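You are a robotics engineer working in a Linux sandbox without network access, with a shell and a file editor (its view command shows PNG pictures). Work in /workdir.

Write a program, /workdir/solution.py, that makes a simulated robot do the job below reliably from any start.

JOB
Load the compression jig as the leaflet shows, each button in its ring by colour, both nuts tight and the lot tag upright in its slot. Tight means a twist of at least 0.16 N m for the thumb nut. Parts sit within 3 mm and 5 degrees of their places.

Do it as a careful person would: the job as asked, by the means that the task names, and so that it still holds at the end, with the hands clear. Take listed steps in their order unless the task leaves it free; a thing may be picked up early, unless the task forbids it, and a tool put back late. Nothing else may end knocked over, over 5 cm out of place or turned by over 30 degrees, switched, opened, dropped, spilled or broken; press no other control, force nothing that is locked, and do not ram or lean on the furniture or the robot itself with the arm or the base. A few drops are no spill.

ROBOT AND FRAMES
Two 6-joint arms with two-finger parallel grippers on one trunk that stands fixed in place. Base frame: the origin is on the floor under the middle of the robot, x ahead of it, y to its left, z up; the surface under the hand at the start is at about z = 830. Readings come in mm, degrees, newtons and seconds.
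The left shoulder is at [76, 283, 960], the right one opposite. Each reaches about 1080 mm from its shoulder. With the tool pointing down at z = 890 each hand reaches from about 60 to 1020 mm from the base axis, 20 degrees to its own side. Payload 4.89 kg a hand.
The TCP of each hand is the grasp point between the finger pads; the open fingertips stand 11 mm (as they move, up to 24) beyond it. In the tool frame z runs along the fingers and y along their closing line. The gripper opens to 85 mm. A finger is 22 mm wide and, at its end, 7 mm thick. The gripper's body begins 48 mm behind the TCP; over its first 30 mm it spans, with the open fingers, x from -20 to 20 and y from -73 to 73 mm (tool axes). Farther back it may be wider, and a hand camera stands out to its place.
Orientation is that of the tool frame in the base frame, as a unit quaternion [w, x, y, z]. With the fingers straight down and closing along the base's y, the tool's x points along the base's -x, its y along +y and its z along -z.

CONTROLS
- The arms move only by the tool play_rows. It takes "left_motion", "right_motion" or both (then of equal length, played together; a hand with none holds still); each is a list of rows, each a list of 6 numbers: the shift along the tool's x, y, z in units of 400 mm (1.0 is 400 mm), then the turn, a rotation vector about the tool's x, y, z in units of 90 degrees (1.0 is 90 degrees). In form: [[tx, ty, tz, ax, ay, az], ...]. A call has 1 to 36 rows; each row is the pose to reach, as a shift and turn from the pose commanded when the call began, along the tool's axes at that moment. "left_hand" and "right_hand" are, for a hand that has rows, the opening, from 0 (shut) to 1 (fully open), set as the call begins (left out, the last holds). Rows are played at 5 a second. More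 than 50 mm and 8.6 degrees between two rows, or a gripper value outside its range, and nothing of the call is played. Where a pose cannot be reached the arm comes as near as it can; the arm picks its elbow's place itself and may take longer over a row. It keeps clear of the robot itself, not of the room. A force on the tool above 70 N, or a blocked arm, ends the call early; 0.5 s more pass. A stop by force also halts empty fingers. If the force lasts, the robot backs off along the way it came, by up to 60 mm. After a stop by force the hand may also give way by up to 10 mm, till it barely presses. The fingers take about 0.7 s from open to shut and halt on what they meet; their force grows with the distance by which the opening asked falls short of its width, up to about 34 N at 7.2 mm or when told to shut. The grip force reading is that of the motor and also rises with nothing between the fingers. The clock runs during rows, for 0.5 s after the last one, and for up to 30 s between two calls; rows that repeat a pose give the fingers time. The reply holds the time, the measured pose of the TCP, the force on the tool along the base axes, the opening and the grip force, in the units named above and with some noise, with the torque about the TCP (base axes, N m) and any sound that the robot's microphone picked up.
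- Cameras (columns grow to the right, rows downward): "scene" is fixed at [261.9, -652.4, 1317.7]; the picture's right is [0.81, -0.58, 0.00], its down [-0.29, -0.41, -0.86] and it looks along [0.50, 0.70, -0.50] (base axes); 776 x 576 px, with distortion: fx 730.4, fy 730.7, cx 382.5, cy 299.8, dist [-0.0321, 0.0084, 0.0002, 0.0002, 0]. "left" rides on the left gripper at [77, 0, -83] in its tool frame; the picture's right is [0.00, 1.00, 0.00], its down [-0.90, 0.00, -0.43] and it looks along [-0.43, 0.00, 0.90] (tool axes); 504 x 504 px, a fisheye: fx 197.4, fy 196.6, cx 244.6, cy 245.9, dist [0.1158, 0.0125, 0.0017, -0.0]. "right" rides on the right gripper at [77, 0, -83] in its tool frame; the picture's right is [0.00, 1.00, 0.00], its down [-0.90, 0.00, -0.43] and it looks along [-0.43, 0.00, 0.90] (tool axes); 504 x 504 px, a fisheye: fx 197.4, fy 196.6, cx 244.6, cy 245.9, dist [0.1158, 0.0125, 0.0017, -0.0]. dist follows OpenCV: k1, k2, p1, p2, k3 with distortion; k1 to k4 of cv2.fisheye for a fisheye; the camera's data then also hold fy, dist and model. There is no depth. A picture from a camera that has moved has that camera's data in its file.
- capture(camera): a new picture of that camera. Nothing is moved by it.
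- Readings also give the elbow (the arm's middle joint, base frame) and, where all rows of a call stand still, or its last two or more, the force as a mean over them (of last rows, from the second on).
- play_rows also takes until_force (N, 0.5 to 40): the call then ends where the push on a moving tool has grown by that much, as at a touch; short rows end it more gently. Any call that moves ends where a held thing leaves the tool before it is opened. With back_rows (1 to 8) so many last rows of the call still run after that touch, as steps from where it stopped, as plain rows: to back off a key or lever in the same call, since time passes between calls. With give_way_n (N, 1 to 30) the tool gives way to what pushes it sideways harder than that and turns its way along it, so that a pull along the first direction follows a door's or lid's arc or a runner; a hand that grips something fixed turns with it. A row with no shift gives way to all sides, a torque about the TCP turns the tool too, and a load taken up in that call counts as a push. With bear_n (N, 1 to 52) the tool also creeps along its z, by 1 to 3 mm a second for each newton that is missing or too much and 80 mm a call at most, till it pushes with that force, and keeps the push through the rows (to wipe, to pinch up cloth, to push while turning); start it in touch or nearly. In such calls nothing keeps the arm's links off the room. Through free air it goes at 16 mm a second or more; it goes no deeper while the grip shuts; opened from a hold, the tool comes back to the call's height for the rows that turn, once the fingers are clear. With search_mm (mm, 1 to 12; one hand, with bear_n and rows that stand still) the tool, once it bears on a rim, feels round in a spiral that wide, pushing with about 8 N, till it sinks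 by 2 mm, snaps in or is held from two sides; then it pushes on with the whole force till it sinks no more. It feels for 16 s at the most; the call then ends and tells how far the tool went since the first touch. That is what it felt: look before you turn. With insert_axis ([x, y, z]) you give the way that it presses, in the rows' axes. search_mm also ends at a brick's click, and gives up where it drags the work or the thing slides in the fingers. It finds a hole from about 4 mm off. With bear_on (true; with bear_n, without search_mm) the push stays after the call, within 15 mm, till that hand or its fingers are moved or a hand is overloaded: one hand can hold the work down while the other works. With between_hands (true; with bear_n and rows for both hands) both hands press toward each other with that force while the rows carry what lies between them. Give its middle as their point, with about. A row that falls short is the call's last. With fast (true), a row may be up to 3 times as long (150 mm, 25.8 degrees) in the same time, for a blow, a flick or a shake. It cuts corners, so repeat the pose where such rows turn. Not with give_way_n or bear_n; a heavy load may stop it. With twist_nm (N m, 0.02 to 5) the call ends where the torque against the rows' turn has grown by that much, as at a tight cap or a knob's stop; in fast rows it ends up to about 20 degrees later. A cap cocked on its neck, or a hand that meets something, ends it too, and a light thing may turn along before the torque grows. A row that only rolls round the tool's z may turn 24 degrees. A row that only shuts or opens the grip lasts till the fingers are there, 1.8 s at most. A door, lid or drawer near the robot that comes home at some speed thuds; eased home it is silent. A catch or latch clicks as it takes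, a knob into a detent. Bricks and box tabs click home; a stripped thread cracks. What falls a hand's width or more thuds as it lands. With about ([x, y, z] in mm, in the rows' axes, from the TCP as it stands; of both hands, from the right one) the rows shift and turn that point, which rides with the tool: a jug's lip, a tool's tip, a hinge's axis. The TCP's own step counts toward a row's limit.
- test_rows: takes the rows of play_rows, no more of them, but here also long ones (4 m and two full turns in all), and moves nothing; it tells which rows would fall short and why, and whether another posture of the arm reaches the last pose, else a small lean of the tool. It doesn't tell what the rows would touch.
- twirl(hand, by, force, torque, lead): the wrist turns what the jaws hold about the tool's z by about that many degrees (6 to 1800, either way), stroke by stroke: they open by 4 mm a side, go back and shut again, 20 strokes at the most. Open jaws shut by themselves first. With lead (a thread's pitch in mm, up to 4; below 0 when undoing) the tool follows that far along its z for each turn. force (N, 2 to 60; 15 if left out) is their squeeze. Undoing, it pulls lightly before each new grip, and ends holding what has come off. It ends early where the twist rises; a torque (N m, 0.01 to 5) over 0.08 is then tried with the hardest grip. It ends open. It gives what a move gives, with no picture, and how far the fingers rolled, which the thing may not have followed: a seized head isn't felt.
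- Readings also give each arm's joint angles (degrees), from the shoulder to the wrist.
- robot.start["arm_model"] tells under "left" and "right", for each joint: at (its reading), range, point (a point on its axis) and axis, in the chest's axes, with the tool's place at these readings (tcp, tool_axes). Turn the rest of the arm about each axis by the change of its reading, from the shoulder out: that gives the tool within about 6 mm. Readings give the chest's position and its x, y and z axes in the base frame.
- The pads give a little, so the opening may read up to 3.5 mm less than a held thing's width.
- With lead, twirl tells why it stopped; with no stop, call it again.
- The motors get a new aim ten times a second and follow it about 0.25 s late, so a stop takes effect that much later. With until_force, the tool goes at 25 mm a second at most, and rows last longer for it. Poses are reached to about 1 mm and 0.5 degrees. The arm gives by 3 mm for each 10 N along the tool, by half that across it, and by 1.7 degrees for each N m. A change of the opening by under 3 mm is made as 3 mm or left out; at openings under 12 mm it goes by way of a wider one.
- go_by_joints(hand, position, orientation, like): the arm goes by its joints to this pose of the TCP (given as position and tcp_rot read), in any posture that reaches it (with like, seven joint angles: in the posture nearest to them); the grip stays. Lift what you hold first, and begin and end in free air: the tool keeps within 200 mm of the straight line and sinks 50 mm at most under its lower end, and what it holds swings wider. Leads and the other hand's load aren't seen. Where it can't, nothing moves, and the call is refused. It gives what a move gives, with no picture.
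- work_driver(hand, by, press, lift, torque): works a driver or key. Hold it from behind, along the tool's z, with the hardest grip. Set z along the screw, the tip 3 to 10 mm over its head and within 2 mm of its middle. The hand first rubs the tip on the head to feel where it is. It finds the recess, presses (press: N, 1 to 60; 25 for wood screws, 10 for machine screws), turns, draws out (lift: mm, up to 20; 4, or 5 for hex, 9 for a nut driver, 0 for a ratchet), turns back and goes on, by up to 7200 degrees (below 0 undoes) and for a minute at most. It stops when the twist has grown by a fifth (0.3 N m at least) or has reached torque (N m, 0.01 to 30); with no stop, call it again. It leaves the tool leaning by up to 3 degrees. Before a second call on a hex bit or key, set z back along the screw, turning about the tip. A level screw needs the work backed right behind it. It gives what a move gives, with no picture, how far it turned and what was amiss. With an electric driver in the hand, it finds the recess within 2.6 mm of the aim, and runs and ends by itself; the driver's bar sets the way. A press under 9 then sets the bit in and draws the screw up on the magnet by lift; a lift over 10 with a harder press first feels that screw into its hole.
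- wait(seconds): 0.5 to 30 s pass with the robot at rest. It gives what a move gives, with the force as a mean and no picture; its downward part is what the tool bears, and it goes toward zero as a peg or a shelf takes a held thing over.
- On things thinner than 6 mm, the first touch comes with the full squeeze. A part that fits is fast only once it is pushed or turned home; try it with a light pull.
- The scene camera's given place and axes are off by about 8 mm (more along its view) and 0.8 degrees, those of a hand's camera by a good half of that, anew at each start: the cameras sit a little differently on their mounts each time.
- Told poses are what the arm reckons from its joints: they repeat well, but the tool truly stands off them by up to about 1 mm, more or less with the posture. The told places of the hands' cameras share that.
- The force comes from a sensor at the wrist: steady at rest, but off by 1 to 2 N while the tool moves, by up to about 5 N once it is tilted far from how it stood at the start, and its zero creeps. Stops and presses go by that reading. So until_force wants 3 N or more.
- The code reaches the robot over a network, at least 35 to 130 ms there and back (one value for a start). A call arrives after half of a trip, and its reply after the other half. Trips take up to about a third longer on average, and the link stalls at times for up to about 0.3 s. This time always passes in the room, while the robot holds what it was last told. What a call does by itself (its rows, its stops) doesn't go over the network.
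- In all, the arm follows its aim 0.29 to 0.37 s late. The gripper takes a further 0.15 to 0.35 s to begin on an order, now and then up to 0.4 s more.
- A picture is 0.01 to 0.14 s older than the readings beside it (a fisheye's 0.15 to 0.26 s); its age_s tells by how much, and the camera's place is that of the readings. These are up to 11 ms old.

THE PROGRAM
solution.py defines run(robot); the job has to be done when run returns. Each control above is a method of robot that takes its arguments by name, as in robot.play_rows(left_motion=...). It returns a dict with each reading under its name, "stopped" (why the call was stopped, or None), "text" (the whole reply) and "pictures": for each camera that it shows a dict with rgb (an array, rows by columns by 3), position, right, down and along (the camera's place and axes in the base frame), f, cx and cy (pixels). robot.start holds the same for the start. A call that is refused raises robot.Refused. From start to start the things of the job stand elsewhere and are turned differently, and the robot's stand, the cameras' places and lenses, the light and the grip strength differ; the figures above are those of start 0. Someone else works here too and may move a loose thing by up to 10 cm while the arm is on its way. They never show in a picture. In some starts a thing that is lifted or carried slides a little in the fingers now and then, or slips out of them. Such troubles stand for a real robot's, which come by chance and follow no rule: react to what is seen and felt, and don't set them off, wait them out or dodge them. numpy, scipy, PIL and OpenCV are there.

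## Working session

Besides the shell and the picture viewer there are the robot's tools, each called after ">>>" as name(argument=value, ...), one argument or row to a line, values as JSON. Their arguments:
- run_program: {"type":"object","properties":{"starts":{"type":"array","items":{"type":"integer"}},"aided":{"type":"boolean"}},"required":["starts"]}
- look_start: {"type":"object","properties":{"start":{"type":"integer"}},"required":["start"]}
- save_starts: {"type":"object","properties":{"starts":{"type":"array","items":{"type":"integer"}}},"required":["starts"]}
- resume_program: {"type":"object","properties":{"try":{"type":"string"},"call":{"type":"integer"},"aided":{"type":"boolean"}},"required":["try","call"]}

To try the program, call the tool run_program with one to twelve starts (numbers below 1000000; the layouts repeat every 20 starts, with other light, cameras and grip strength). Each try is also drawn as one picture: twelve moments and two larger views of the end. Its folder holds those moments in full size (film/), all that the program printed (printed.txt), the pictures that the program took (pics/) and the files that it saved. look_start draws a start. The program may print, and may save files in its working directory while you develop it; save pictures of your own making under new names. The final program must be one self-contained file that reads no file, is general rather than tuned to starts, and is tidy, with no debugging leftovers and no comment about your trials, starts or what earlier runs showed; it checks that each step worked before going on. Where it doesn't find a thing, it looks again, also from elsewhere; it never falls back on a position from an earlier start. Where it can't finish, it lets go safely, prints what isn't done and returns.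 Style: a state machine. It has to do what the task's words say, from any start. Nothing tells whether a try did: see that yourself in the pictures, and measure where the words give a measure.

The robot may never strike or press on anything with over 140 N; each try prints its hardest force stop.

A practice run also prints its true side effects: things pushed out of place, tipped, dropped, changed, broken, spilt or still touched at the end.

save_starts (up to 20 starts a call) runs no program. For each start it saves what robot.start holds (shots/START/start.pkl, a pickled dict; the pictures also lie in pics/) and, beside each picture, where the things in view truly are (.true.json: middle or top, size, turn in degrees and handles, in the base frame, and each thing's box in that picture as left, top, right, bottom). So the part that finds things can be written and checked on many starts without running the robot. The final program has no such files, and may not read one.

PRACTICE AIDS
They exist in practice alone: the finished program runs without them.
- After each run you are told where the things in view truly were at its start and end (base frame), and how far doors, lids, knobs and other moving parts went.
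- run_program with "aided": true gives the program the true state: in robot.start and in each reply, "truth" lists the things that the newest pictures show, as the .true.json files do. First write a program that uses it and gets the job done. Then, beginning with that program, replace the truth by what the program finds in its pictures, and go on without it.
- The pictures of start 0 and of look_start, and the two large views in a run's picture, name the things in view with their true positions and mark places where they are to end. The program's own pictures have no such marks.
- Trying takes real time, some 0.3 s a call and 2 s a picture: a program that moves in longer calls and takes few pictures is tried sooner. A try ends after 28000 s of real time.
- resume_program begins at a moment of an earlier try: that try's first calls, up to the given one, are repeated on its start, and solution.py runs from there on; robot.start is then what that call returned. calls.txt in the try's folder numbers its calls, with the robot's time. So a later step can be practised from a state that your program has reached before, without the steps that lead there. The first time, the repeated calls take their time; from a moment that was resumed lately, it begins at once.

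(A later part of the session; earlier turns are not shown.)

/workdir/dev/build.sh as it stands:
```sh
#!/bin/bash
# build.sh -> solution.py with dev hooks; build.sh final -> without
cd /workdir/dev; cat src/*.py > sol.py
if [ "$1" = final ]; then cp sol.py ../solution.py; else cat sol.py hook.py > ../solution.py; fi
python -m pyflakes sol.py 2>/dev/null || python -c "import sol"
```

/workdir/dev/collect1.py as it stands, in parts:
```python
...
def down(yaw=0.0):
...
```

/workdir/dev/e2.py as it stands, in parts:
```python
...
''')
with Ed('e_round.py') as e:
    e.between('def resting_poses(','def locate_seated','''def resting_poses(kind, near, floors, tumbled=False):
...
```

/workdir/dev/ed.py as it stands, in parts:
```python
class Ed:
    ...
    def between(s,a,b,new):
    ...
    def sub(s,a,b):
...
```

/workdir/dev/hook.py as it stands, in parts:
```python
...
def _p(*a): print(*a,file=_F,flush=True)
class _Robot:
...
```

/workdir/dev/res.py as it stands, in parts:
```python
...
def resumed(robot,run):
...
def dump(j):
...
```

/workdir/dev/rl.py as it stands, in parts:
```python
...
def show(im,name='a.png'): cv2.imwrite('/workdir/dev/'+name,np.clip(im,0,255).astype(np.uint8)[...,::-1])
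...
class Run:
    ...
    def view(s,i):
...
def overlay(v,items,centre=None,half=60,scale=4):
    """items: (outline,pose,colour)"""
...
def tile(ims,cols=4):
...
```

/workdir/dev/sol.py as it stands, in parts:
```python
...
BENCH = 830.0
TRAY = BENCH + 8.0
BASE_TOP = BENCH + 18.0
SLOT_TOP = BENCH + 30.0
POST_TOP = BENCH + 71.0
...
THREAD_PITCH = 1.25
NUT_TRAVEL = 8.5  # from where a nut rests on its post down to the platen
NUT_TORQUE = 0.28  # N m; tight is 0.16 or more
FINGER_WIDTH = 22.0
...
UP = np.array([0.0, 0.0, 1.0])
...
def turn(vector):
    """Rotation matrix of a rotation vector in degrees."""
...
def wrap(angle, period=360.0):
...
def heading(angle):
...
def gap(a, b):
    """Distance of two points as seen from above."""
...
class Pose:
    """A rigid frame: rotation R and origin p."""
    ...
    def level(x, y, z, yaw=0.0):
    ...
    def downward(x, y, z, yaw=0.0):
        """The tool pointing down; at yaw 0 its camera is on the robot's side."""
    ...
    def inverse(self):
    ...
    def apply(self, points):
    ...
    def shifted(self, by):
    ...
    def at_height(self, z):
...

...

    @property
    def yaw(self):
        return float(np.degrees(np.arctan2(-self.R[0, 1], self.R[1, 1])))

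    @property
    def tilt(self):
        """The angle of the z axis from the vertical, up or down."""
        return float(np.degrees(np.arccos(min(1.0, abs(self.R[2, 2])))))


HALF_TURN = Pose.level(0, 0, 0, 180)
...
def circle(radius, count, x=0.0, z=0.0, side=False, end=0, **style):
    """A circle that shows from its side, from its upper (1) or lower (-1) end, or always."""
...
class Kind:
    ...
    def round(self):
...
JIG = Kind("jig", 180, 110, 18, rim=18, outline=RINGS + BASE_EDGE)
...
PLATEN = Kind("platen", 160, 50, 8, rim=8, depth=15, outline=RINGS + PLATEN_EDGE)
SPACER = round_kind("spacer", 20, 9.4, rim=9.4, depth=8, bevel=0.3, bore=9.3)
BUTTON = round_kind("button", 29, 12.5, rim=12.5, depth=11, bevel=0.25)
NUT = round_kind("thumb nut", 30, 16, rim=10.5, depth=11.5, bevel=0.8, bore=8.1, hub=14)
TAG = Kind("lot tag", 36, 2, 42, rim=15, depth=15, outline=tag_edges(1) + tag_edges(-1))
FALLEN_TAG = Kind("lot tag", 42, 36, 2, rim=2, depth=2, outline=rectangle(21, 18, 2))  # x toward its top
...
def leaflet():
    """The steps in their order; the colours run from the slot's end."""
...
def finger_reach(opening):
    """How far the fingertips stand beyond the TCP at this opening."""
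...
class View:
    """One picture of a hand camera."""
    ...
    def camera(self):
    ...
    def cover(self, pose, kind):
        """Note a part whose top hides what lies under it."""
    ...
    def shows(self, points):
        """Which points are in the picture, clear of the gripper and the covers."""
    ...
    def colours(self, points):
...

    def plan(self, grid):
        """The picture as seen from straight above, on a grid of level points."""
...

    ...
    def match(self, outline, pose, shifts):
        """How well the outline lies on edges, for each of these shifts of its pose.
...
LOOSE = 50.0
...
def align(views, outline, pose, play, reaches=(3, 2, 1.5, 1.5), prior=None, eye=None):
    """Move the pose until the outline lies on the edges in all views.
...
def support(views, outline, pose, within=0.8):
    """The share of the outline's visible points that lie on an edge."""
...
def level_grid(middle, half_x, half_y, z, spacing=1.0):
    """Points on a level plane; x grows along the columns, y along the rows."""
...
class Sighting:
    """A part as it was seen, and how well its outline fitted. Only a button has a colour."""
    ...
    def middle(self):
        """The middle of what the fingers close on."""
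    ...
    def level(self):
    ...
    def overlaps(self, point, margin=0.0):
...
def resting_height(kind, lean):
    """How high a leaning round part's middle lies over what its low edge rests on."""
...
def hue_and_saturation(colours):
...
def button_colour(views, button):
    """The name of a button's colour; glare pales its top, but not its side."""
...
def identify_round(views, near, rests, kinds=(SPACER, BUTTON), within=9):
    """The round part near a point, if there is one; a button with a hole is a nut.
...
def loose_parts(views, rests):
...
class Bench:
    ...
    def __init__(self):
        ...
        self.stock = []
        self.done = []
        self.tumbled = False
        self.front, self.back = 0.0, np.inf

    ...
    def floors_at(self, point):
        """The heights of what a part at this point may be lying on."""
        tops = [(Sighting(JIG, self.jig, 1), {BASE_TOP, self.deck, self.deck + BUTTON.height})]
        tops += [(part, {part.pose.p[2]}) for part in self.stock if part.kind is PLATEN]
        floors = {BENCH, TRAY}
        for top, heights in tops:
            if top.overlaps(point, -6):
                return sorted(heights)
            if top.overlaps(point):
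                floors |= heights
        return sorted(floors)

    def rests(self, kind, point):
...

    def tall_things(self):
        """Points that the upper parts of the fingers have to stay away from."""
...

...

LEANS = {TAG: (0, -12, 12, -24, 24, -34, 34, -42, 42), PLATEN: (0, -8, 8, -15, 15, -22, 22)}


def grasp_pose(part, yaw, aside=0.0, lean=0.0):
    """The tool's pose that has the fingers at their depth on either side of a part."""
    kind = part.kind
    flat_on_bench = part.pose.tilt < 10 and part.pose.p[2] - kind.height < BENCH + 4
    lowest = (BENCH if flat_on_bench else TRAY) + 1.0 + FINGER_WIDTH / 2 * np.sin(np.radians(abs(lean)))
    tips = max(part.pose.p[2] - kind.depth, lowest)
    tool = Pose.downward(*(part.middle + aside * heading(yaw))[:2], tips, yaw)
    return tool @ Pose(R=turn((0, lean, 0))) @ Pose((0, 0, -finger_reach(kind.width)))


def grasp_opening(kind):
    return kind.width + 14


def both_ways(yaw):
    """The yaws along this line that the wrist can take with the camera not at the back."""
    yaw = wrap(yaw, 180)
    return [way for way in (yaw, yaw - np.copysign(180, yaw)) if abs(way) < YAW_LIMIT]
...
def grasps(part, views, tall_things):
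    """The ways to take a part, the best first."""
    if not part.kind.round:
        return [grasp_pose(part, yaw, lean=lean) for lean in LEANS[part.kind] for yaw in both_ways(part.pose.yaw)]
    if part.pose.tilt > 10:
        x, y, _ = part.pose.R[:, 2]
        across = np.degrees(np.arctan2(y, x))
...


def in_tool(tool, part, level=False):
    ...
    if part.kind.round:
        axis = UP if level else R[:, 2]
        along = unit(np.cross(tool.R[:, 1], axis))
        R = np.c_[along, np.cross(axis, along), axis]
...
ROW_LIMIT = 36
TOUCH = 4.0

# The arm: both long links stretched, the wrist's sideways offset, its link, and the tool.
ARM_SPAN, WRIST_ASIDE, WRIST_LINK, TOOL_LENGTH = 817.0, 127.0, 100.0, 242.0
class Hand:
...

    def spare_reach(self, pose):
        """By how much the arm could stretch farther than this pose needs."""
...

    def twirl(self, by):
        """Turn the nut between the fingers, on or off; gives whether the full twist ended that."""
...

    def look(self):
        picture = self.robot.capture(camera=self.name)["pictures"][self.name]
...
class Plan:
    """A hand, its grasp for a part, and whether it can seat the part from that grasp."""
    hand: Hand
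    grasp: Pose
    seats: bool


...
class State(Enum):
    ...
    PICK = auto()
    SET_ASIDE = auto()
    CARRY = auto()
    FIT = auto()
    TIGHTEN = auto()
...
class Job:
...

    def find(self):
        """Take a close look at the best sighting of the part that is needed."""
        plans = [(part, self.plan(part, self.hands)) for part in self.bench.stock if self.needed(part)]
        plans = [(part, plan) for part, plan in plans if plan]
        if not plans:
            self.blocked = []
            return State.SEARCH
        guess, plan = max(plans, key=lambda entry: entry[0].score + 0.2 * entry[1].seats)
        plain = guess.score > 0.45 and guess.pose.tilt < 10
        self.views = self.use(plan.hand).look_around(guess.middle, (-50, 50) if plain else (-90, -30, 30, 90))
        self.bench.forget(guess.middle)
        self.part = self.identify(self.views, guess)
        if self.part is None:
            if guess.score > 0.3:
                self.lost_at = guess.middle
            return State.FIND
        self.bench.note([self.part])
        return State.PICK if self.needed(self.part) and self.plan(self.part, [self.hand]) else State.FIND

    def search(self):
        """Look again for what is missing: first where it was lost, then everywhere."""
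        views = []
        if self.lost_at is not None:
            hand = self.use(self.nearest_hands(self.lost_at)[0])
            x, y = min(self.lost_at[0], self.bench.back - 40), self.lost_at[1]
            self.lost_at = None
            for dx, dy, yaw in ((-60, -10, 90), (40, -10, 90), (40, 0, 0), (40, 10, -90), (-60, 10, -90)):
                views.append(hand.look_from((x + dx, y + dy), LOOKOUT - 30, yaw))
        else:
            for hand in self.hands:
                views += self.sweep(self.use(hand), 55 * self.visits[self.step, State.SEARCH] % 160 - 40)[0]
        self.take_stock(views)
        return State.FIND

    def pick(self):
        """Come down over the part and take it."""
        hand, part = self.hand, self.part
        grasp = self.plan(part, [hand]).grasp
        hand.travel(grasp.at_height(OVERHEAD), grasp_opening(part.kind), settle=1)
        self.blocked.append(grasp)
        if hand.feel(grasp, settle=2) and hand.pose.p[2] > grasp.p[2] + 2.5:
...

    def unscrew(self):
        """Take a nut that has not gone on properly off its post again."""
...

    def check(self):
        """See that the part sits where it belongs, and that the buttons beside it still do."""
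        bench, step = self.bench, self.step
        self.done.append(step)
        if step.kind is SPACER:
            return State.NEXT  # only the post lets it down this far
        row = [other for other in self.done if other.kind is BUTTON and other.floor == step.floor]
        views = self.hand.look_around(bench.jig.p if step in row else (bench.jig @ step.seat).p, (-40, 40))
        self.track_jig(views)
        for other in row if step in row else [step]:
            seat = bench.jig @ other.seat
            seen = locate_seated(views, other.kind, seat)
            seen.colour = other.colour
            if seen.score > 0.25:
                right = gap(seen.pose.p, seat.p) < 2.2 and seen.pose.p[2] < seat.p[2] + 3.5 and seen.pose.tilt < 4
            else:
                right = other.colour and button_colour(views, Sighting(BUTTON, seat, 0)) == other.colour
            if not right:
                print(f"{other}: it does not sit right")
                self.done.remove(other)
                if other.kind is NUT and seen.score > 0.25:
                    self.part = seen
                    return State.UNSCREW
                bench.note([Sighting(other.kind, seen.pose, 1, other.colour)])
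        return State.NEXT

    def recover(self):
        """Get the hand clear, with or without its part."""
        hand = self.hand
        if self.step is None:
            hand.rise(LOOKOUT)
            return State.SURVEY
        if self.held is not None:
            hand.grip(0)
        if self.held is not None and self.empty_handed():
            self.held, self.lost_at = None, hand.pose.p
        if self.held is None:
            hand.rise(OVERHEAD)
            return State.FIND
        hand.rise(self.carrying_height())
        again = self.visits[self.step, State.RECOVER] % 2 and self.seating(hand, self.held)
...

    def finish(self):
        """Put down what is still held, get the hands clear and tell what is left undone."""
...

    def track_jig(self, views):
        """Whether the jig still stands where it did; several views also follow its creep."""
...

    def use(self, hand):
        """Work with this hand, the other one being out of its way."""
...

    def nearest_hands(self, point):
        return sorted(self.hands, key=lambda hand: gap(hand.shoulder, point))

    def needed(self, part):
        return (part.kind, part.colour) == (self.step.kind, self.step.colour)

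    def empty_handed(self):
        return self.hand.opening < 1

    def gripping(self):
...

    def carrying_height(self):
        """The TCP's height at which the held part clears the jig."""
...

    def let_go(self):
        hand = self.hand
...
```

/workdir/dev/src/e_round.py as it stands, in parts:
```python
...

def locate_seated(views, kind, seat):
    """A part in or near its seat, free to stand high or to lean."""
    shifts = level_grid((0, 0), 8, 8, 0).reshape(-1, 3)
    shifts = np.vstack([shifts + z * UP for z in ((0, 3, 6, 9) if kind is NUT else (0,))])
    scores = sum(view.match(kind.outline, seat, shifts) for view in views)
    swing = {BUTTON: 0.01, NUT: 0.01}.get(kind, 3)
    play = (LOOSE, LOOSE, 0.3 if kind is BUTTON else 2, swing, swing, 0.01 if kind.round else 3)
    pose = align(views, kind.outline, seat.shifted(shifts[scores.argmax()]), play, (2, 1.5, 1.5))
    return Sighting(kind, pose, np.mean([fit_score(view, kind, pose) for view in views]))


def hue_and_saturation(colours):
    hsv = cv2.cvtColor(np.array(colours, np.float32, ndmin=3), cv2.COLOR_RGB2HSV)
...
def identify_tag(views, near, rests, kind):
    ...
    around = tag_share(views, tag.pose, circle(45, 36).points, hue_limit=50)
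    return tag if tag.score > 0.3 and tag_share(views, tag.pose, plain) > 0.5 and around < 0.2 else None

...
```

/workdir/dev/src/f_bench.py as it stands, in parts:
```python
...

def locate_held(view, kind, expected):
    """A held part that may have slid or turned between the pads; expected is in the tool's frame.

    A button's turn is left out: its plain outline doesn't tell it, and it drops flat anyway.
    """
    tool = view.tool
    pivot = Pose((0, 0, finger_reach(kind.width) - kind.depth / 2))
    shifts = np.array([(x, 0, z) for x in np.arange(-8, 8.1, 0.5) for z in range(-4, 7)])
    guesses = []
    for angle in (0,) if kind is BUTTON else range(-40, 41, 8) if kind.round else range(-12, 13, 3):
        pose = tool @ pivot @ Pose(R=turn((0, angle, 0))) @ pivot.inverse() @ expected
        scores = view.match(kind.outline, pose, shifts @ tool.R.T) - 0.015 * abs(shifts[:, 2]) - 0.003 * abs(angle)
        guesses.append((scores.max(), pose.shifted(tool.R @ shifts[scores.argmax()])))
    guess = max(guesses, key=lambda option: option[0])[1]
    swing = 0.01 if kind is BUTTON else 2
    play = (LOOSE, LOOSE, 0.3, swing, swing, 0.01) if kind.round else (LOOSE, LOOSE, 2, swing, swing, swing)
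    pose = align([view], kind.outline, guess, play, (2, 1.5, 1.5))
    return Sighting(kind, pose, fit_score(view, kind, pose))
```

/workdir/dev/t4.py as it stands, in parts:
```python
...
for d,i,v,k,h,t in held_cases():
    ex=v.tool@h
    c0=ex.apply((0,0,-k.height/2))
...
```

```bash
cd /workdir/dev; cat > t11.py <<'E'
from rl import *
import u2
def one(d):
    r=Run(d); T=[t for t in u2.truth(r) if t['name']=='lot tag']; out=''
    C=[np.array(t['centre']) for t in T]+[np.array(c) for n,c in (('017_start32',(923.9,220.6,872)),('021_start40',(975.8,370.2,872))) if n in d]
    for c in C:
        V=[r.view(i) for i,e in enumerate(r.log) if e['state']=='survey' and e['p'][2]>1030]; V=[v for v in V if v.shows(level_grid(c,14,14,c[2],14)).all()]
        V.sort(key=lambda v:gap(v.camera.p,c)); V=V[:2]+[v for v in V[2:3] if gap(v.camera.p,c)<220]
        p=Pose.level(c[0],c[1],880 if c[2]<870 else 872); P=circle(45,36).points
        hs=[hue_and_saturation(v.colours(p.apply(P))) for v in V]
        out+=' | %s %.2f %.2f sat>.5 %.2f med %s'%(c,tag_share(V,p,P),tag_share(V,p,P,50),np.mean([(h>9)&(h<50)&(s>.5) for h,s in hs]),[(int(np.median(h)),round(float(np.median(s)),2)) for h,s in hs])
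    return d[-11:]+out
for a in ('017','020','021'):
    for d in sorted(glob.glob('/workdir/runs/%s*'%a)): print(one(d))
E
python t11.py
```

```text
017_start26 | [ 861. -245.  859.] 0.05 0.06 sat>.5 0.06 med [(64, 0.1), (27, 0.04), (80, 0.07)]
017_start27 | [ 877. -290.  859.] 0.00 0.05 sat>.5 0.05 med [(190, 0.07), (177, 0.04), (339, 0.08)]
017_start32 | [ 750. -355.  859.] 0.00 0.06 sat>.5 0.05 med [(25, 0.12), (34, 0.15), (26, 0.06)] | [923.9 220.6 872. ] 0.03 0.47 sat>.5 0.46 med [(18, 0.14), (36, 0.47)]
017_start35 | [ 720. -420.  859.] 0.00 0.19 sat>.5 0.18 med [(87, 0.07), (175, 0.05)]
020_start47 | [ 878. -289.  859.] 0.00 0.06 sat>.5 0.05 med [(154, 0.08), (45, 0.03), (95, 0.1)]
020_start52 | [ 750. -355.  859.] 0.00 0.05 sat>.5 0.05 med [(344, 0.08), (210, 0.12), (189, 0.03)]
020_start55 | [ 720. -420.  859.] 0.00 0.19 sat>.5 0.19 med [(45, 0.09), (47, 0.04)]
020_start66 | [ 861. -245.  859.] 0.00 0.01 sat>.5 0.01 med [(274, 0.08), (222, 0.07), (299, 0.09)]
021_start40 | [ 795. -215.  859.] 0.00 0.09 sat>.5 0.05 med [(24, 0.13), (33, 0.16), (15, 0.16)] | [975.8 370.2 872. ] 0.04 0.44 sat>.5 0.42 med [(15, 0.15), (22, 0.31)]
021_start41 | [ 750. -355.  859.] 0.00 0.02 sat>.5 0.00 med [(230, 0.05), (186, 0.08), (182, 0.05)]
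021_start42 | [ 854. -197.  859.] 0.00 0.06 sat>.5 0.06 med [(305, 0.06), (324, 0.09), (303, 0.08)]
021_start43 | [ 811. -279.  859.] 0.00 0.03 sat>.5 0.03 med [(287, 0.08), (236, 0.05), (302, 0.08)]
021_start44 | [ 700. -305.  859.] 0.00 0.07 sat>.5 0.06 med [(19, 0.14), (13, 0.09), (20, 0.13)]
021_start48 | [ 836. -299.  859.] 0.00 0.06 sat>.5 0.01 med [(349, 0.11), (29, 0.07), (352, 0.12)]
```

```bash
cd /workdir/dev; python - <<'E'
from ed import Ed
with Ed('e_round.py') as e:
    e.sub("around < 0.2 else","around < 0.33 else")
    e.between('def locate_seated','def hue_and_saturation','''def locate_seated(views, kind, seat):
    """A part in or near its seat; a nut may stand high, and a platen may lean."""
    shifts = level_grid((0, 0), 8, 8, 0).reshape(-1, 3)
    shifts = np.vstack([shifts + z * UP for z in ((0, 3, 6, 9) if kind is NUT else (0,))])
    scores = sum(view.match(kind.outline, seat, shifts) for view in views)
    swing = 3 if kind is PLATEN else 0.01
    play = (LOOSE, LOOSE, 0.3 if kind in (SPACER, BUTTON) else 2, swing, swing, 0.01 if kind.round else 3)
    pose = align(views, kind.outline, seat.shifted(shifts[scores.argmax()]), play, (2, 1.5, 1.5))
    return Sighting(kind, pose, np.mean([fit_score(view, kind, pose) for view in views]))


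''')
with Ed('f_bench.py') as e:
    e.s=e.s[:e.s.index('def locate_held')]+'''def locate_held(view, kind, expected):
    """A held part that may have slid down or turned between the pads; expected is in the tool's frame.

    A button's turn is left out: its plain outline doesn't tell it, and it drops flat anyway.
    """
    tool = view.tool
    pivot = Pose((0, 0, finger_reach(kind.width) - kind.depth / 2))
    slides = np.arange(-2, kind.depth, 0.5)
    guesses = []
    for angle in (0,) if kind is BUTTON else range(-40, 41, 8) if kind.round else range(-12, 13, 3):
        pose = tool @ pivot @ Pose(R=turn((0, angle, 0))) @ pivot.inverse() @ expected
        scores = view.match(kind.outline, pose, -np.outer(slides, UP)) - 0.01 * abs(slides) - 0.003 * abs(angle)
        guesses.append((scores.max(), pose.shifted(-slides[scores.argmax()] * UP)))
    guess = max(guesses, key=lambda option: option[0])[1]
    swing = 0.01 if kind is BUTTON else 2
    play = (0.2, 0.2, 0.5, swing, swing, 0.01) if kind.round else (LOOSE, LOOSE, 2, swing, swing, swing)
    pose = align([view], kind.outline, guess, play, (2, 1.5, 1.5))
    return Sighting(kind, pose, fit_score(view, kind, pose))


'''
E
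./build.sh; sed -i 's/    ex=v.tool@h/    if k is TAG: continue\n    ex=v.tool@h/' t4.py; python t4.py | cut -c1-170
cat > t12.py <<'E'
from rl import *
# spacer check on existing CHECK views
ST=leaflet(); pos=[];neg=[]
for d in sorted(glob.glob('/workdir/runs/02[01]*')):
    r=Run(d); G={}
    for i,e in enumerate(r.log):
        if e['state']=='check': G.setdefault(e['step'],[]).append(i)
    for st,ii in G.items():
        V=[r.view(i) for i in ii[:2]]
        if st in(2,8): L=[(ST[st-2],pos),(ST[st-1],pos)]
        elif st==5: L=[(ST[6],neg),(ST[7],neg)]
        else: continue
        for s,o in L:
            seat=r.jig@s.seat; z=locate_seated(V,SPACER,seat); o.append((round(z.score,2),round(gap(z.pose.p,seat.p),1),st,r.start))
    ii=[i for i,e in enumerate(r.log) if e['state']=='survey' and e['p'][2]<1000 and gap(e['p'],r.jig.p)<5][-3:]
    for s in ST[:2]:
        seat=r.jig@s.seat; z=locate_seated([r.view(i) for i in ii],SPACER,seat); neg.append((round(z.score,2),round(gap(z.pose.p,seat.p),1),0,r.start))
f=lambda L:' '.join('%.2f/%.1f(%d,%d)'%x for x in L)
print('pos',f(sorted(pos)[:12]),'maxgap',max(p[1] for p in pos if p[0]>.25)); print('neg',f(sorted(neg)[::-1][:12]))
E
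python t12.py
```

```text
020_start47 36 spacer prior err [-1.3 -0.2  0.2] fit err [-1.1 -0.3  2.2] s 0.33 tilt 0 10
020_start66 63 platen prior err [-1.2  0.1  6. ] fit err [-1.1  0.2  0. ] s 0.53 tilt 0 0
020_start66 76 spacer prior err [ 0.4  0.2 -0.8] fit err [ 0.5  0.1 -0.7] s 0.32 tilt 180 3
021_start40 62 spacer prior err [ 0.3 -0.4 -2.7] fit err [ 0.5 -0.7 -0.3] s 0.57 tilt 0 0
021_start40 87 platen prior err [-0.8 -0.5  2.8] fit err [-0.7 -0.6 -0.1] s 0.45 tilt 1 1
021_start40 95 thumb nut prior err [-6.1  0.2  1.7] fit err [-6.8  0.3  2.2] s 0.15 tilt 58 11
021_start42 57 platen prior err [1.7 0.4 4.1] fit err [0.8 0.3 0.4] s 0.39 tilt 1 1
021_start42 83 platen prior err [-0.5 -0.3  7.3] fit err [-0.1 -0.3  0.1] s 0.50 tilt 1 1
021_start42 84 platen prior err [-4.4  0.1  6.2] fit err [-3.5  0.1  4.9] s 0.42 tilt 1 2
spacer 50 mean [-0.05 -0.03 -0.39  0.1  -0.07  0.1   0.48] sd [0.57 0.36 0.49 0.56 0.45 0.65 0.16] min score [0.18 0.23 0.24 0.24]
button 82 mean [-0.12  0.04 -0.2  -0.04  0.04 -0.54  0.38] sd [0.47 0.4  0.48 0.47 0.43 0.48 0.07] min score [0.2  0.22 0.23 0.24]
platen 23 mean [-0.11  0.17  1.33  0.12  0.12  0.29  0.5 ] sd [1.11 0.41 2.23 0.94 0.48 1.06 0.06] min score [0.39 0.39 0.39 0.42]
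thumb nut 23 mean [-0.18  0.02 -0.02 -0.19 -0.05  0.31  0.78] sd [1.37 0.43 0.51 1.51 0.56 0.53 0.14] min score [0.15 0.71 0.75 0.75]Traceback (most recent call last):
  File "/workdir/dev/t12.py", line 17, in <module>
    seat=r.jig@s.seat; z=locate_seated([r.view(i) for i in ii],SPACER,seat); neg.append((round(z.score,2),round(gap(z.pose.p,seat.p),1),0,r.start))
                         ~~~~~~~~~~~~~^^^^^^^^^^^^^^^^^^^^^^^^^^^^^^^^^^^^^
  File "/workdir/dev/sol.py", line 673, in locate_seated
    pose = align(views, kind.outline, seat.shifted(shifts[scores.argmax()]), play, (2, 1.5, 1.5))
                                                          ^^^^^^^^^^^^^
AttributeError: 'int' object has no attribute 'argmax'
```

```bash
cd /workdir/dev; sed -i 's/0.01 \* abs(slides) - 0.003 \* abs(angle)/0.01 * abs(slides) - 0.005 * abs(angle)/' src/f_bench.py; ./build.sh; sed -i "s/gap(e\['p'\],r.jig.p)<5\]\[-3:\]/gap(e['p'],r.jig.p)<70][:2]/; s/    for s in ST\[:2\]:/    for s in ST[:2]*bool(ii):/" t12.py; python t12.py
```

```text
pos 0.06/0.8(2,41) 0.23/1.6(2,55) 0.24/1.1(8,55) 0.24/1.7(8,52) 0.25/0.3(2,47) 0.25/0.6(2,41) 0.25/1.1(8,47) 0.26/0.6(2,52) 0.26/0.8(2,52) 0.26/1.1(2,48) 0.27/0.5(2,43) 0.27/0.9(8,66) maxgap 1.8
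neg 0.17/5.9(0,44) 0.15/3.3(5,42) 0.14/3.2(5,47) 0.14/3.0(5,40) 0.14/2.5(5,44) 0.13/6.8(5,42) 0.13/6.7(5,40) 0.13/6.1(0,41) 0.13/6.0(5,47) 0.13/4.7(5,43) 0.13/1.0(5,48) 0.12/6.8(0,41)
```

```bash
cd /workdir/dev; cat > t13.py <<'E'
from rl import *
ims=[]
for run in ('021_start43','021_start48','021_start42'):
    r=Run(run); ii=[i for i,e in enumerate(r.log) if e['step']==14 and e['state']=='find'][:2]
    c=[t['centre'] for t in r.log[ii[0]]['truth'] if t['name']=='lot tag'][0]
    ims+=[overlay(r.view(i),[],c,half=60,scale=2.5) for i in ii]
show(tile(ims,3))
E
python t13.py
```

```text
(no output)
```

View /workdir/dev/a.png

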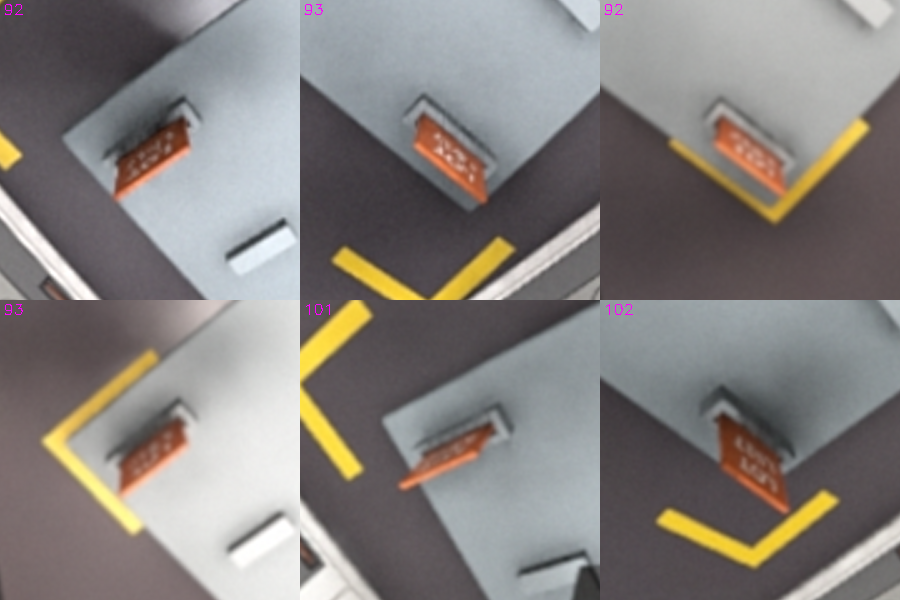

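```bash
cd /workdir/dev; python - <<'E'
from ed import Ed
with Ed('f_bench.py') as e:
    e.between('LEANS = ','def grasp_opening','''LEANS = {TAG: (0, -12, 12, -24, 24, -34, 34, -42, 42), PLATEN: (0, -8, 8, -15, 15, -22, 22)}


def grasp_pose(part, yaw, aside=0.0, lean=0.0):
    """The tool's pose that has the fingers at their depth on either side of a part."""
    kind = part.kind
    on_bench = (part.level or part.on_edge) and part.middle[2] - resting_height(kind, part.pose.tilt) < BENCH + 7
    lowest = (BENCH if on_bench or kind is FALLEN_TAG else TRAY) + 1.0
    lowest += FINGER_WIDTH / 2 * np.sin(np.radians(abs(lean)))
    tips = max(part.middle[2] + kind.rim / 2 - kind.depth, lowest)
    tool = Pose.downward(*(part.middle + aside * heading(yaw))[:2], tips, yaw)
    return tool @ Pose(R=turn((0, lean, 0))) @ Pose((0, 0, -finger_reach(kind.width)))


def plain_hold(kind):
    """The pose in the tool's frame of an upright part that is taken from straight above."""
    return Pose.downward(0, 0, finger_reach(kind.width) - kind.depth)


''')
    e.sub('''    if not part.kind.round:
        return [grasp_pose(part, yaw, lean=lean)''','''    if part.kind is FALLEN_TAG:
        return [grasp_pose(part, yaw, aside) for aside in (0, 7, -7, 14, -14) for yaw in both_ways(part.pose.yaw)]
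    if not part.kind.round:
        return [grasp_pose(part, yaw, lean=lean)''')
    e.sub('''    if part.pose.tilt > 10:
        x, y, _ =''','''    if not part.level:
        x, y, _ =''')
    e.sub('''        axis = UP if level else R[:, 2]
''','''        axis = UP * np.sign(R[2, 2]) if level else R[:, 2]
''')
with Ed('g_hand.py') as e:
    e.sub('''TOUCH = 4.0
''','''TOUCH = 4.0
MEETING = (560.0, 0.0, BENCH + 190)  # where one hand passes a part to the other
''')
    e.between('    def twirl(self','    def look(self','''    def pinch(self):
        """Shut the fingers with their tips on the surface."""
        self.play([self.pose] * 8, bear_n=3)
        self.play([self.pose] * 6, 0, bear_n=3)

    def catch_thread(self):
        """Press the held nut onto its post and turn it; gives whether it then resists a pull."""
        self.play([self.pose] * 8, bear_n=5, give_way_n=2)
        self.play([self.pose @ Pose.level(0, 0, 0, angle) for angle in (15, 30, 45, 60)], bear_n=5)
        resting = self.pose
        self.move(resting.shifted(6 * UP), settle=2, until_force=8)
        caught = self.pose.p[2] < resting.p[2] + 2
        if caught:
            self.play([self.pose] * 8, bear_n=5, give_way_n=2)
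        return caught

    def twirl(self, by):
        """Turn the nut between the fingers, on or off; gives whether the full twist ended that."""
        self.reading = self.robot.twirl(hand=self.name, by=by, force=20, torque=NUT_TORQUE * (1 + (by < 0)),
                                        lead=float(np.copysign(THREAD_PITCH, by)))
        return "torque asked for" in (self.reading["stopped"] or "")

''')
    e.sub('''whether it can seat the part from that grasp."""
    hand: Hand
    grasp: Pose
    seats: bool
''','''whether that grasp leads on to the seat."""
    hand: Hand
    grasp: Pose
    direct: bool
''')
with Ed('h_job.py') as e:
    e.sub('''    SET_ASIDE = auto()
''','''    SET_ASIDE = auto()
    HAND_OVER = auto()
''')
    e.sub("        self.done = []\n","")
    e.s=e.s.replace('self.done','self.bench.done')
    e.between('    def find(self)','    def unscrew(self)','''    def find(self):
        """Take a close look at the most promising sighting of the part that is needed."""
        bench = self.bench
        plans = [(part, self.plan(part, self.hands)) for part in bench.stock if self.needed(part)]
        plans = [(part, plan) for part, plan in plans if plan]
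        if not plans:
            return State.SEARCH
        guess, plan = max(plans, key=lambda entry: entry[0].score + 0.2 * entry[1].direct + bench.astray(entry[0]))
        plain = guess.score > 0.45 and guess.level
        self.views = self.use(plan.hand).look_around(guess.middle, (-50, 50) if plain else (-90, -30, 30, 90))
        bench.forget(guess.middle)
        self.part = self.identify(self.views, guess)
        if self.part is None or self.part.score < 0.21:
            if guess.score > 0.3:
                self.lost_at = guess.middle
            return State.FIND
        bench.note([self.part])
        ready = self.part in bench.stock and self.needed(self.part) and self.plan(self.part, [self.hand])
        return State.PICK if ready else State.FIND

    def search(self):
        """Look again for what is missing: first where it was lost, then everywhere."""
        views = []
        if self.lost_at is not None:
            hand = self.use(self.nearest_hands(self.lost_at)[0])
            x, y = min(self.lost_at[0], self.bench.back - 40), self.lost_at[1]
            self.lost_at = None
            for dx, dy, yaw in ((-60, -10, 90), (40, -10, 90), (40, 0, 0), (40, 10, -90), (-60, 10, -90)):
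                views.append(hand.look_from((x + dx, y + dy), LOOKOUT - 30, yaw))
        else:
            for hand in self.hands:
                views += self.sweep(self.use(hand), 55 * self.visits[self.step, State.SEARCH] % 160 - 40)[0]
        self.bench.tumbled = True
        self.take_stock(views)
        return State.NEXT

    def pick(self):
        """Come down over the part and take it."""
        hand, part = self.hand, self.part
        grasp = self.plan(part, [hand]).grasp
        hand.travel(grasp.at_height(OVERHEAD), grasp_opening(part.kind), settle=1)
        self.blocked.append(grasp)
        if hand.feel(grasp, settle=2) and hand.pose.p[2] > grasp.p[2] + 2.5:
            raise Setback("something is in the way of the fingers")
        self.bench.forget(part.middle)
        self.held = in_tool(hand.pose, part)
        self.held.p[1] = 0.0
        if part.kind is FALLEN_TAG:
            hand.pinch()
        else:
            hand.grip(0)
        hand.rise(self.carrying_height())
        if self.empty_handed():
            raise Setback("the fingers are empty")
        self.blocked = []
        if not (part.level and self.gripping() and self.direct(hand, part, self.held)):
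            return State.SET_ASIDE
        return State.HAND_OVER if part.kind is FALLEN_TAG or part.upturned else State.CARRY

    def set_aside(self):
        """Put the held part down, to be taken afresh: flat, and where both hands can get it."""
        hand, kind = self.hand, self.part.kind
        spot = self.part.pose if kind in (PLATEN, TAG) else self.resting_place(kind)
        if kind.round:
            lean = wrap(np.degrees(np.arctan2(self.held.R[0, 2], -self.held.R[2, 2])), 180)
            most = 35 if abs(lean) > 55 else 25
            tool = Pose.downward(0, 0, 0) @ Pose(R=turn((0, np.clip(lean, -most, most), 0)))
            goal = tool.shifted(spot.p - UP * kind.rim / 2 - (tool @ self.held).apply((0, 0, -kind.rim / 2)))
        else:
            ways = (spot,) if kind is FALLEN_TAG else (spot, spot @ HALF_TURN)
            goal = min((way @ self.held.inverse() for way in ways),
                       key=lambda pose: abs(wrap(pose.yaw - hand.pose.yaw)))
        hand.travel(goal.at_height(self.carrying_height()), settle=0)
        if not hand.feel(goal.shifted(-8 * UP)):
            raise Setback("the part has not touched down")
        self.let_go()
        self.bench.note([Sighting(kind, spot, 1, self.part.colour)])
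        return State.FIND

    def hand_over(self):
        """Pass a fallen tag or an upturned nut to the other hand, which takes it by its top."""
        giver, taker, kind = self.hand, self.partner(self.hand), self.step.kind
        spot = self.resting_place(kind)
        lean = (90 if kind is NUT else 45) * taker.side
        top = self.held.apply((FALLEN_TAG.length / 2, 0, -1)) if kind is TAG else self.held.p
        offer = Pose(MEETING, turn((lean, 0, 0))) @ Pose.downward(0, 0, 0, 90 * taker.side) @ Pose(-top)
        giver.travel(Pose.downward(*offer.p, 90 * taker.side), settle=0)
        giver.move(offer, settle=3)
        take = Pose(giver.pose.apply(top), turn((-lean, 0, 0))) @ plain_hold(kind).inverse()
        before = take @ Pose((0, 0, -70))
        taker.travel(Pose.downward(*before.p), grasp_opening(kind), settle=0)
        taker.move(before, settle=2)
        taker.feel(take, settle=2)
        taker.grip(0)
        passed = taker.opening > 1
        if passed:
            self.hand, self.part, self.held = taker, Sighting(kind, spot, 1), plain_hold(kind)
            giver.grip(55)
        for hand in (self.partner(self.hand), self.hand):
            hand.move(hand.pose @ Pose((0, 0, -70)), settle=0)
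            hand.move(Pose.downward(*hand.pose.p, hand.pose.yaw), settle=0)
        self.use(self.hand)
        return State.CARRY if passed and self.seating(taker, self.held) else State.SET_ASIDE

    def carry(self):
        """Bring the part over its seat, and see how it is held and where the jig is."""
        hand, kind = self.hand, self.part.kind
        hand.travel(self.seating(hand, self.held).at_height(self.carrying_height()))
        view = hand.look()
        if kind is not TAG:
            seen = locate_held(view, kind, self.held)
            self.held = in_tool(view.tool, seen, level=seen.pose.tilt < 12)
            if seen.pose.tilt >= 12:
                return State.SET_ASIDE
        view.cover(view.tool @ self.held, kind)
        if not self.track_jig([view]):
            self.relocate_jig()
        return State.FIT if self.gripping() and self.seating(hand, self.held) else State.SET_ASIDE

    def fit(self):
        """Lower the part into its seat; where it meets a rim, let it find its way in."""
        hand, step = self.hand, self.step
        goal = self.seating(hand, self.held)
        entry = {BUTTON: step.floor, TAG: SLOT_TOP}.get(step.kind, POST_TOP) - step.floor
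        home = NUT_TRAVEL if step.kind is NUT else 0.0
        hand.move(goal.at_height(self.carrying_height()))
        hand.feel(goal.shifted(-4 * UP))
        for options in ({"give_way_n": 3}, {"search_mm": 4}, {"give_way_n": 3}):
            if step.kind is not BUTTON and home + 1.5 < hand.pose.p[2] - goal.p[2] < entry + 10:
                hand.press(8, **options)
                hand.feel(hand.pose.at_height(goal.p[2] - 4))
        short, aside = hand.pose.p[2] - goal.p[2] - home, gap(hand.pose.p, goal.p)
        if short > 7 or aside > 6:
            raise Setback(f"the part stops {short:.0f} mm over its seat and {aside:.0f} mm beside it")
        if step.kind is not NUT:
            self.let_go()
            return State.CHECK
        if not hand.catch_thread():
            raise Setback("the nut has not caught its thread")
        self.held = None
        return State.TIGHTEN

    def tighten(self):
        """Run the nut down its post until it takes the full twist."""
        hand = self.hand
        post = hand.pose.p
        for _ in range(5):
            if hand.twirl(720) or self.empty_handed():
                hand.rise(OVERHEAD)
                return State.CHECK
            hand.move(Pose.downward(*post[:2], hand.pose.p[2]))
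        print(f"{self.step}: it does not come tight")
        self.part.pose = (self.bench.jig @ self.step.seat).shifted(NUT_TRAVEL / 2 * UP)
        return State.UNSCREW

''')
    e.between('    def check(self)','    def finish(self)','''    def check(self):
        """See that the part sits where it belongs, and that the buttons beside it still do."""
        bench, step = self.bench, self.step
        bench.done.append(step)
        bench.tumbled = False
        row = [other for other in bench.done if other.kind is step.kind is BUTTON and other.floor == step.floor]
        yaws = wrap(bench.jig.yaw, 180) + np.array([-25, 25]) if step.kind is TAG else (-40, 40)
        views = self.hand.look_around(bench.jig.p if row else (bench.jig @ step.seat).p, yaws)
        self.track_jig(views)
        following = State.NEXT
        for other in row or [step]:
            seat = bench.jig @ other.seat
            seen = locate_seated(views, other.kind, seat)
            there = seen.score > (0.17 if other.kind is SPACER else 0.25)
            if there:
                right = gap(seen.pose.p, seat.p) < 2.2 and seen.pose.p[2] < seat.p[2] + 3.5 and seen.pose.tilt < 4
            else:
                right = other.colour and button_colour(views, Sighting(BUTTON, seat, 0)) == other.colour
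            if right:
                continue
            print(f"{other}: it does not sit right")
            bench.done.remove(other)
            if not there:
                self.lost_at, following = seat.p, State.SEARCH
            elif other.kind is NUT:
                self.part, following = seen, State.UNSCREW
            else:
                bench.note([Sighting(other.kind, seen.pose, 1, other.colour)])
        return following

    def recover(self):
        """Get the hand clear, with or without its part, and look for a part that has got away."""
        hand = self.hand
        if self.step is None:
            hand.rise(LOOKOUT)
            return State.SURVEY
        if self.held is None:
            hand.rise(OVERHEAD)
            return State.FIND
        hand.grip(0)
        if self.empty_handed():
            self.held, self.lost_at = None, hand.pose.p
            hand.rise(OVERHEAD)
            over_seat = gap(self.lost_at, (self.bench.jig @ self.step.seat).p) < 10
            return State.CHECK if over_seat and self.step.kind is not NUT else State.SEARCH
        hand.rise(self.carrying_height())
        upright = self.part.kind is self.step.kind and self.part.level and not self.part.upturned
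        again = self.visits[self.step, State.RECOVER] % 2 and upright and self.seating(hand, self.held)
        return State.CARRY if again else State.SET_ASIDE

''')
    e.between('        seats = [(bench.jig @ step.seat).p for step in self.bench.done]','    def track_jig','''        bench.note(loose_parts(views, bench.rests))

    def identify(self, views, guess):
        """What these views show at the place of an earlier sighting."""
        if guess.kind is PLATEN:
            pose = align(views, PLATEN.outline, guess.pose, (LOOSE, LOOSE, 10, 3, 3, LOOSE), (5, 3, 2, 1.5))
            score = min(support([view], PLATEN.outline, pose) for view in views)
            return Sighting(PLATEN, pose, score) if score > 0.5 else None
        if guess.kind.round:
            return identify_round(views, guess.middle, self.bench.rests, within=12)
        return identify_tag(views, guess.middle, self.bench.rests, guess.kind)

''')
    e.between('    def use(self','    def nearest_hands','''    def partner(self, hand):
        return self.hands[1 - self.hands.index(hand)]

    def use(self, hand):
        """Work with this hand, the other one being out of its way."""
        self.partner(hand).park()
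        self.hand = hand
        return hand

''')
    e.between('    def needed(self','    def empty_handed','''    def needed(self, part):
        """Whether it is the step's part, or stands so steeply that it has to be laid flat to tell."""
        steep = part.pose.tilt > 50 and part.score > 0.21
        return steep or (part.kind.name, part.colour) == (self.step.kind.name, self.step.colour)

''')
    e.between('    def plan(self','    def let_go','''    def direct(self, hand, part, held):
        """Whether a part that is held like this gets to its seat without being put down."""
        if part.kind is FALLEN_TAG:
            return held.R[0, 0] < 0 and self.seating(self.partner(hand), plain_hold(TAG)) is not None
        return part.upturned or self.seating(hand, held) is not None

    def plan(self, part, hands):
        """How one of these hands can take a part, if possible in a direct way."""
        options = [grasp for grasp in grasps(part, self.views, self.bench.tall_things())
                   if not any(gap(grasp.p, failed.p) < 2 and abs(wrap(grasp.yaw - failed.yaw, 180)) < 12
                              for failed in self.blocked)]
        hands = [hand for hand in self.nearest_hands(part.middle) if hand in hands]
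        able = [(hand, grasp) for grasp in options for hand in hands if hand.reaches(grasp.shifted(30 * UP))]
        for hand, grasp in able:
            if self.direct(hand, part, in_tool(grasp, part, level=True)):
                return Plan(hand, grasp, True)
        return Plan(*able[0], False) if able else None

    def resting_place(self, kind):
        """A clear spot for a part near the hand, if possible in reach of the other hand too."""
        spots = self.bench.clear_spots(kind, self.hand.pose.p)
        for hands in (self.hands, [self.hand]):
            for spot in spots:
                if all(hand.spare_reach(Pose.downward(*spot.p[:2], OVERHEAD)) > 30 for hand in hands):
                    return spot
        raise Setback("there is no room to lay the part down")

''')
with Ed('f_bench.py') as e:
    e.sub('''    def tall_things(self)''','''    def astray(self, part):
        """Whether a part is in the way on the jig, or may roll off."""
        return part.on_edge or part.score > 0.3 and Sighting(JIG, self.jig, 1).overlaps(part.middle)

    def tall_things(self)''')
E
./build.sh; grep -n "self.bench.done" src/h_job.py; python - <<'E'
import sys; sys.path.insert(0,'/workdir/dev')
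from sol import *
p=Sighting(NUT,Pose.level(600,0,846),1); h=in_tool(grasp_pose(p,0),p); print(h.p,h.R, plain_hold(NUT).p, plain_hold(NUT).R)
p=Sighting(TAG,Pose.level(600,0,880),1); h=in_tool(grasp_pose(p,0),p); print(h.p,h.R, plain_hold(TAG).p)
p=Sighting(FALLEN_TAG,Pose.level(600,0,832),1); h=in_tool(grasp_pose(p,0),p); print(h.p,h.R)
E
```

```text
81:        to_do = [step for step in self.steps if step not in self.bench.done]
319:            if step not in self.bench.done:
[ 0.          0.         11.73333333] [[-1.  0.  0.]
 [ 0.  1.  0.]
 [ 0.  0. -1.]] [ 0.          0.         11.73333333] [[-1.  0.  0.]
 [ 0.  1.  0.]
 [ 0.  0. -1.]]
[0.  0.  8.7] [[-1.  0.  0.]
 [ 0.  1.  0.]
 [ 0.  0. -1.]] [0.  0.  8.7]
[ 0.   0.  21.7] [[-1.  0.  0.]
 [ 0.  1.  0.]
 [ 0.  0. -1.]]
```

```bash
cd /workdir/dev; python - <<'E'
from ed import Ed
with Ed('f_bench.py') as e:
    e.sub("axis = UP * np.sign(R[2, 2]) if level else R[:, 2]","axis = UP if level else R[:, 2]")
    e.sub('''        tops = [(Sighting(JIG, self.jig, 1), {BASE_TOP, self.deck, self.deck + BUTTON.height})]
''','''        tops = [(Sighting(PLATEN, self.jig, 1), {self.deck, self.deck + BUTTON.height}),
                (Sighting(JIG, self.jig, 1), {BASE_TOP})]
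''')
    e.sub('''        floors = {BENCH, TRAY}
        for top, heights in tops:
            if top.overlaps(point, -6):
                return sorted(heights)
            if top.overlaps(point):
                floors |= heights
        return sorted(floors)
''','''        floors = set()
        for top, heights in tops:
            if top.overlaps(point):
                floors |= heights
            if top.overlaps(point, -6):
                return sorted(floors)
        return sorted(floors | {BENCH, TRAY})
''')
with Ed('g_hand.py') as e:
    e.sub('''    def spare_reach(self''','''    @property
    def empty(self):
        return self.opening < 1

    def holds(self, kind):
        """Whether the fingers stand as far apart as such a part is wide."""
        return not self.empty and -3.5 < self.opening - kind.width < 2.5

    def spare_reach(self''')
with Ed('h_job.py') as e:
    e.between('    def empty_handed','    def carrying_height','')
    e.s=e.s.replace('self.empty_handed()','hand.empty').replace('part.level and self.gripping()','part.level and hand.holds(part.kind)').replace('self.gripping()','hand.holds(kind)')
    e.between('        spot = self.resting_place(kind)\n        lean = (90','    def carry(self)','''        spot = self.resting_place(kind)
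        lean, yaws = (90 if kind is NUT else 45) * taker.side, {giver: 90 * taker.side, taker: 0}
        top = self.held.apply((FALLEN_TAG.length / 2, 0, -1)) if kind is TAG else self.held.p
        offer = Pose(MEETING, turn((lean, 0, 0))) @ Pose.downward(0, 0, 0, yaws[giver]) @ Pose(-top)
        take = Pose(MEETING, turn((-lean, 0, 0))) @ plain_hold(kind).inverse()
        back = Pose((0, 0, -70))
        for hand, pose, opening in ((giver, offer, None), (taker, take @ back, grasp_opening(kind))):
            hand.travel(Pose.downward(*pose.p, yaws[hand]), opening, settle=0)
            hand.move(pose, settle=3)
        taker.feel(take.shifted(giver.pose.apply(top) - MEETING), settle=2)
        taker.grip(0)
        if taker.holds(kind):
            self.hand, self.part, self.held = taker, Sighting(kind, spot, 1), plain_hold(kind)
        self.partner(self.hand).grip(55)
        for hand in (self.partner(self.hand), self.hand):
            hand.move(hand.pose @ back, settle=0)
            hand.move(Pose.downward(*hand.pose.p, yaws[hand]), settle=0)
        self.use(self.hand)
        return State.CARRY if self.hand is taker and self.seating(taker, self.held) else State.SET_ASIDE

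''')
    e.sub("hand.feel(goal.shifted(-4 * UP))","hand.feel(goal.shifted(-9 * UP))")
    e.sub("hand.feel(hand.pose.at_height(goal.p[2] - 4))","hand.feel(hand.pose.at_height(goal.p[2] - 9))")
    e.sub("if short > 7 or aside > 6:","if abs(short) > 7 or aside > 6:")
    e.sub('''        hand.rise(self.carrying_height())
        upright =''','''        self.use(hand).rise(self.carrying_height())
        upright =''')
E
./build.sh
cat > exp8.py <<'E'
def run(robot):
    R=_Robot(robot); j=resumed(R,RUN); _S['job']=j
    r=rl_survey(j,RUN)
    j.bench.done=[s for i,s in enumerate(j.steps) if i not in TODO]
    j.lost_at=LOST and np.array(LOST)
    j.visits[None,State.SURVEY]=0
    j.survey=lambda: State.NEXT
    try: j.run()
    finally: _p('END cpu %.0f'%_tm.process_time()); dump(j)
E
cat >> res.py <<'E'
def rl_survey(j,run):
    import glob,os
    d='/workdir/runs/'+run; D=_pk2.load(open(d+'/log.pkl','rb')); log=D['log']
    files=sorted([f for f in glob.glob(d+'/pics/*.png') if not os.path.basename(f).startswith('000_')],key=lambda f:int(os.path.basename(f).split('_')[0])); files=files[len(files)-len(log):]
    eyes={h.name:h.eye for h in j.hands}
    for e,f in zip(log,files):
        if e['state']=='survey' and e['p'][2]>1030: j.bench.views.append(View(eyes[e['hand']],dict(e['pic'],rgb=cv2.imread(f)[...,::-1]),e['p'],e['opening']))
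    T=__import__('json').load(open('/workdir/shots/%d/pics/000_scene.true.json'%(int(run.split('start')[-1])%20)))['things']
    xs=[t['centre'][0] for t in T]; j.bench.front,j.bench.back=min(xs),max(xs)
E
cat > mk.sh <<'E'
#!/bin/bash
# mk.sh RUN TODO LOST [exp] : resume solution
cd /workdir/dev; ./build.sh; (cat sol.py hook.py res.py; echo "RUN='$1'; TODO=$2; LOST=$3"; cat ${4:-exp8.py}) > ../solution.py
E
chmod +x mk.sh; ./mk.sh 021_start42 "[14]" "(854,-197,900)"
```

```text
(no output)
```

>>> resume_program(
  try="021_start42",
  call=374,
  aided=true,
)

```text
start 42: the program ran to its end; ended at 1363 s after 75 calls; force stops 0; side effects: none; picture: runs/036_start42/film.png
truly, at the start (base frame, mm): compression jig middle [828.0, 187.0, 865.0], turned 171.0 degrees; steel spacer middle [592.0, 283.0, 835.0], turned 141.0 degrees; steel spacer middle [699.0, 469.0, 843.0], turned 144.0 degrees; test button middle [937.0, 433.0, 836.0], turned -107.0 degrees; test button middle [779.0, 408.0, 844.0], turned 61.0 degrees; test button middle [635.0, 486.0, 836.0], turned -96.0 degrees; platen middle [773.0, -62.0, 850.0], turned -97.0 degrees; steel spacer middle [606.0, 107.0, 835.0], turned -97.0 degrees; steel spacer middle [631.0, 47.0, 835.0], turned 75.0 degrees; test button middle [798.0, 325.0, 844.0], turned -90.0 degrees; test button middle [867.0, 352.0, 844.0], turned 5.0 degrees; test button middle [857.0, 574.0, 836.0], turned 105.0 degrees; platen middle [861.0, -72.0, 850.0], turned -97.0 degrees; lot tag middle [854.0, -197.0, 859.0], turned -7.0 degrees; thumb nut middle [722.0, -253.0, 838.0], turned -95.0 degrees; thumb nut middle [815.0, -303.0, 838.0], turned -174.0 degrees
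truly, at the end (base frame, mm): compression jig middle [828.0, 187.0, 865.0], turned 171.0 degrees; steel spacer middle [763.0, 197.0, 853.0], turned 102.0 degrees; steel spacer middle [762.0, 197.0, 873.0], turned 56.0 degrees; platen middle [828.0, 187.0, 885.0], turned 172.0 degrees; test button middle [863.0, 181.0, 875.0], turned -98.0 degrees; test button middle [792.0, 193.0, 875.0], turned 95.0 degrees; platen middle [828.0, 187.0, 864.0], turned -9.0 degrees; lot tag middle [896.0, 224.0, 869.0], turned 171.0 degrees; thumb nut middle [893.0, 177.0, 898.0], turned -161.0 degrees; thumb nut middle [763.0, 197.0, 898.0], turned 129.0 degrees; parts board middle [790.0, 390.0, 834.0], turned -90.0 degrees
truly, parts that move: first island drawer slides from 0 (shut) to 360 (open) mm: 0 at the start, 0 to 0 on the way, 0 at the end
lot tag at -62 mm, 0 mm over the base: stopped in row 11 (right hand): the held thing left the tool; the commanded pose is now the measured one
```

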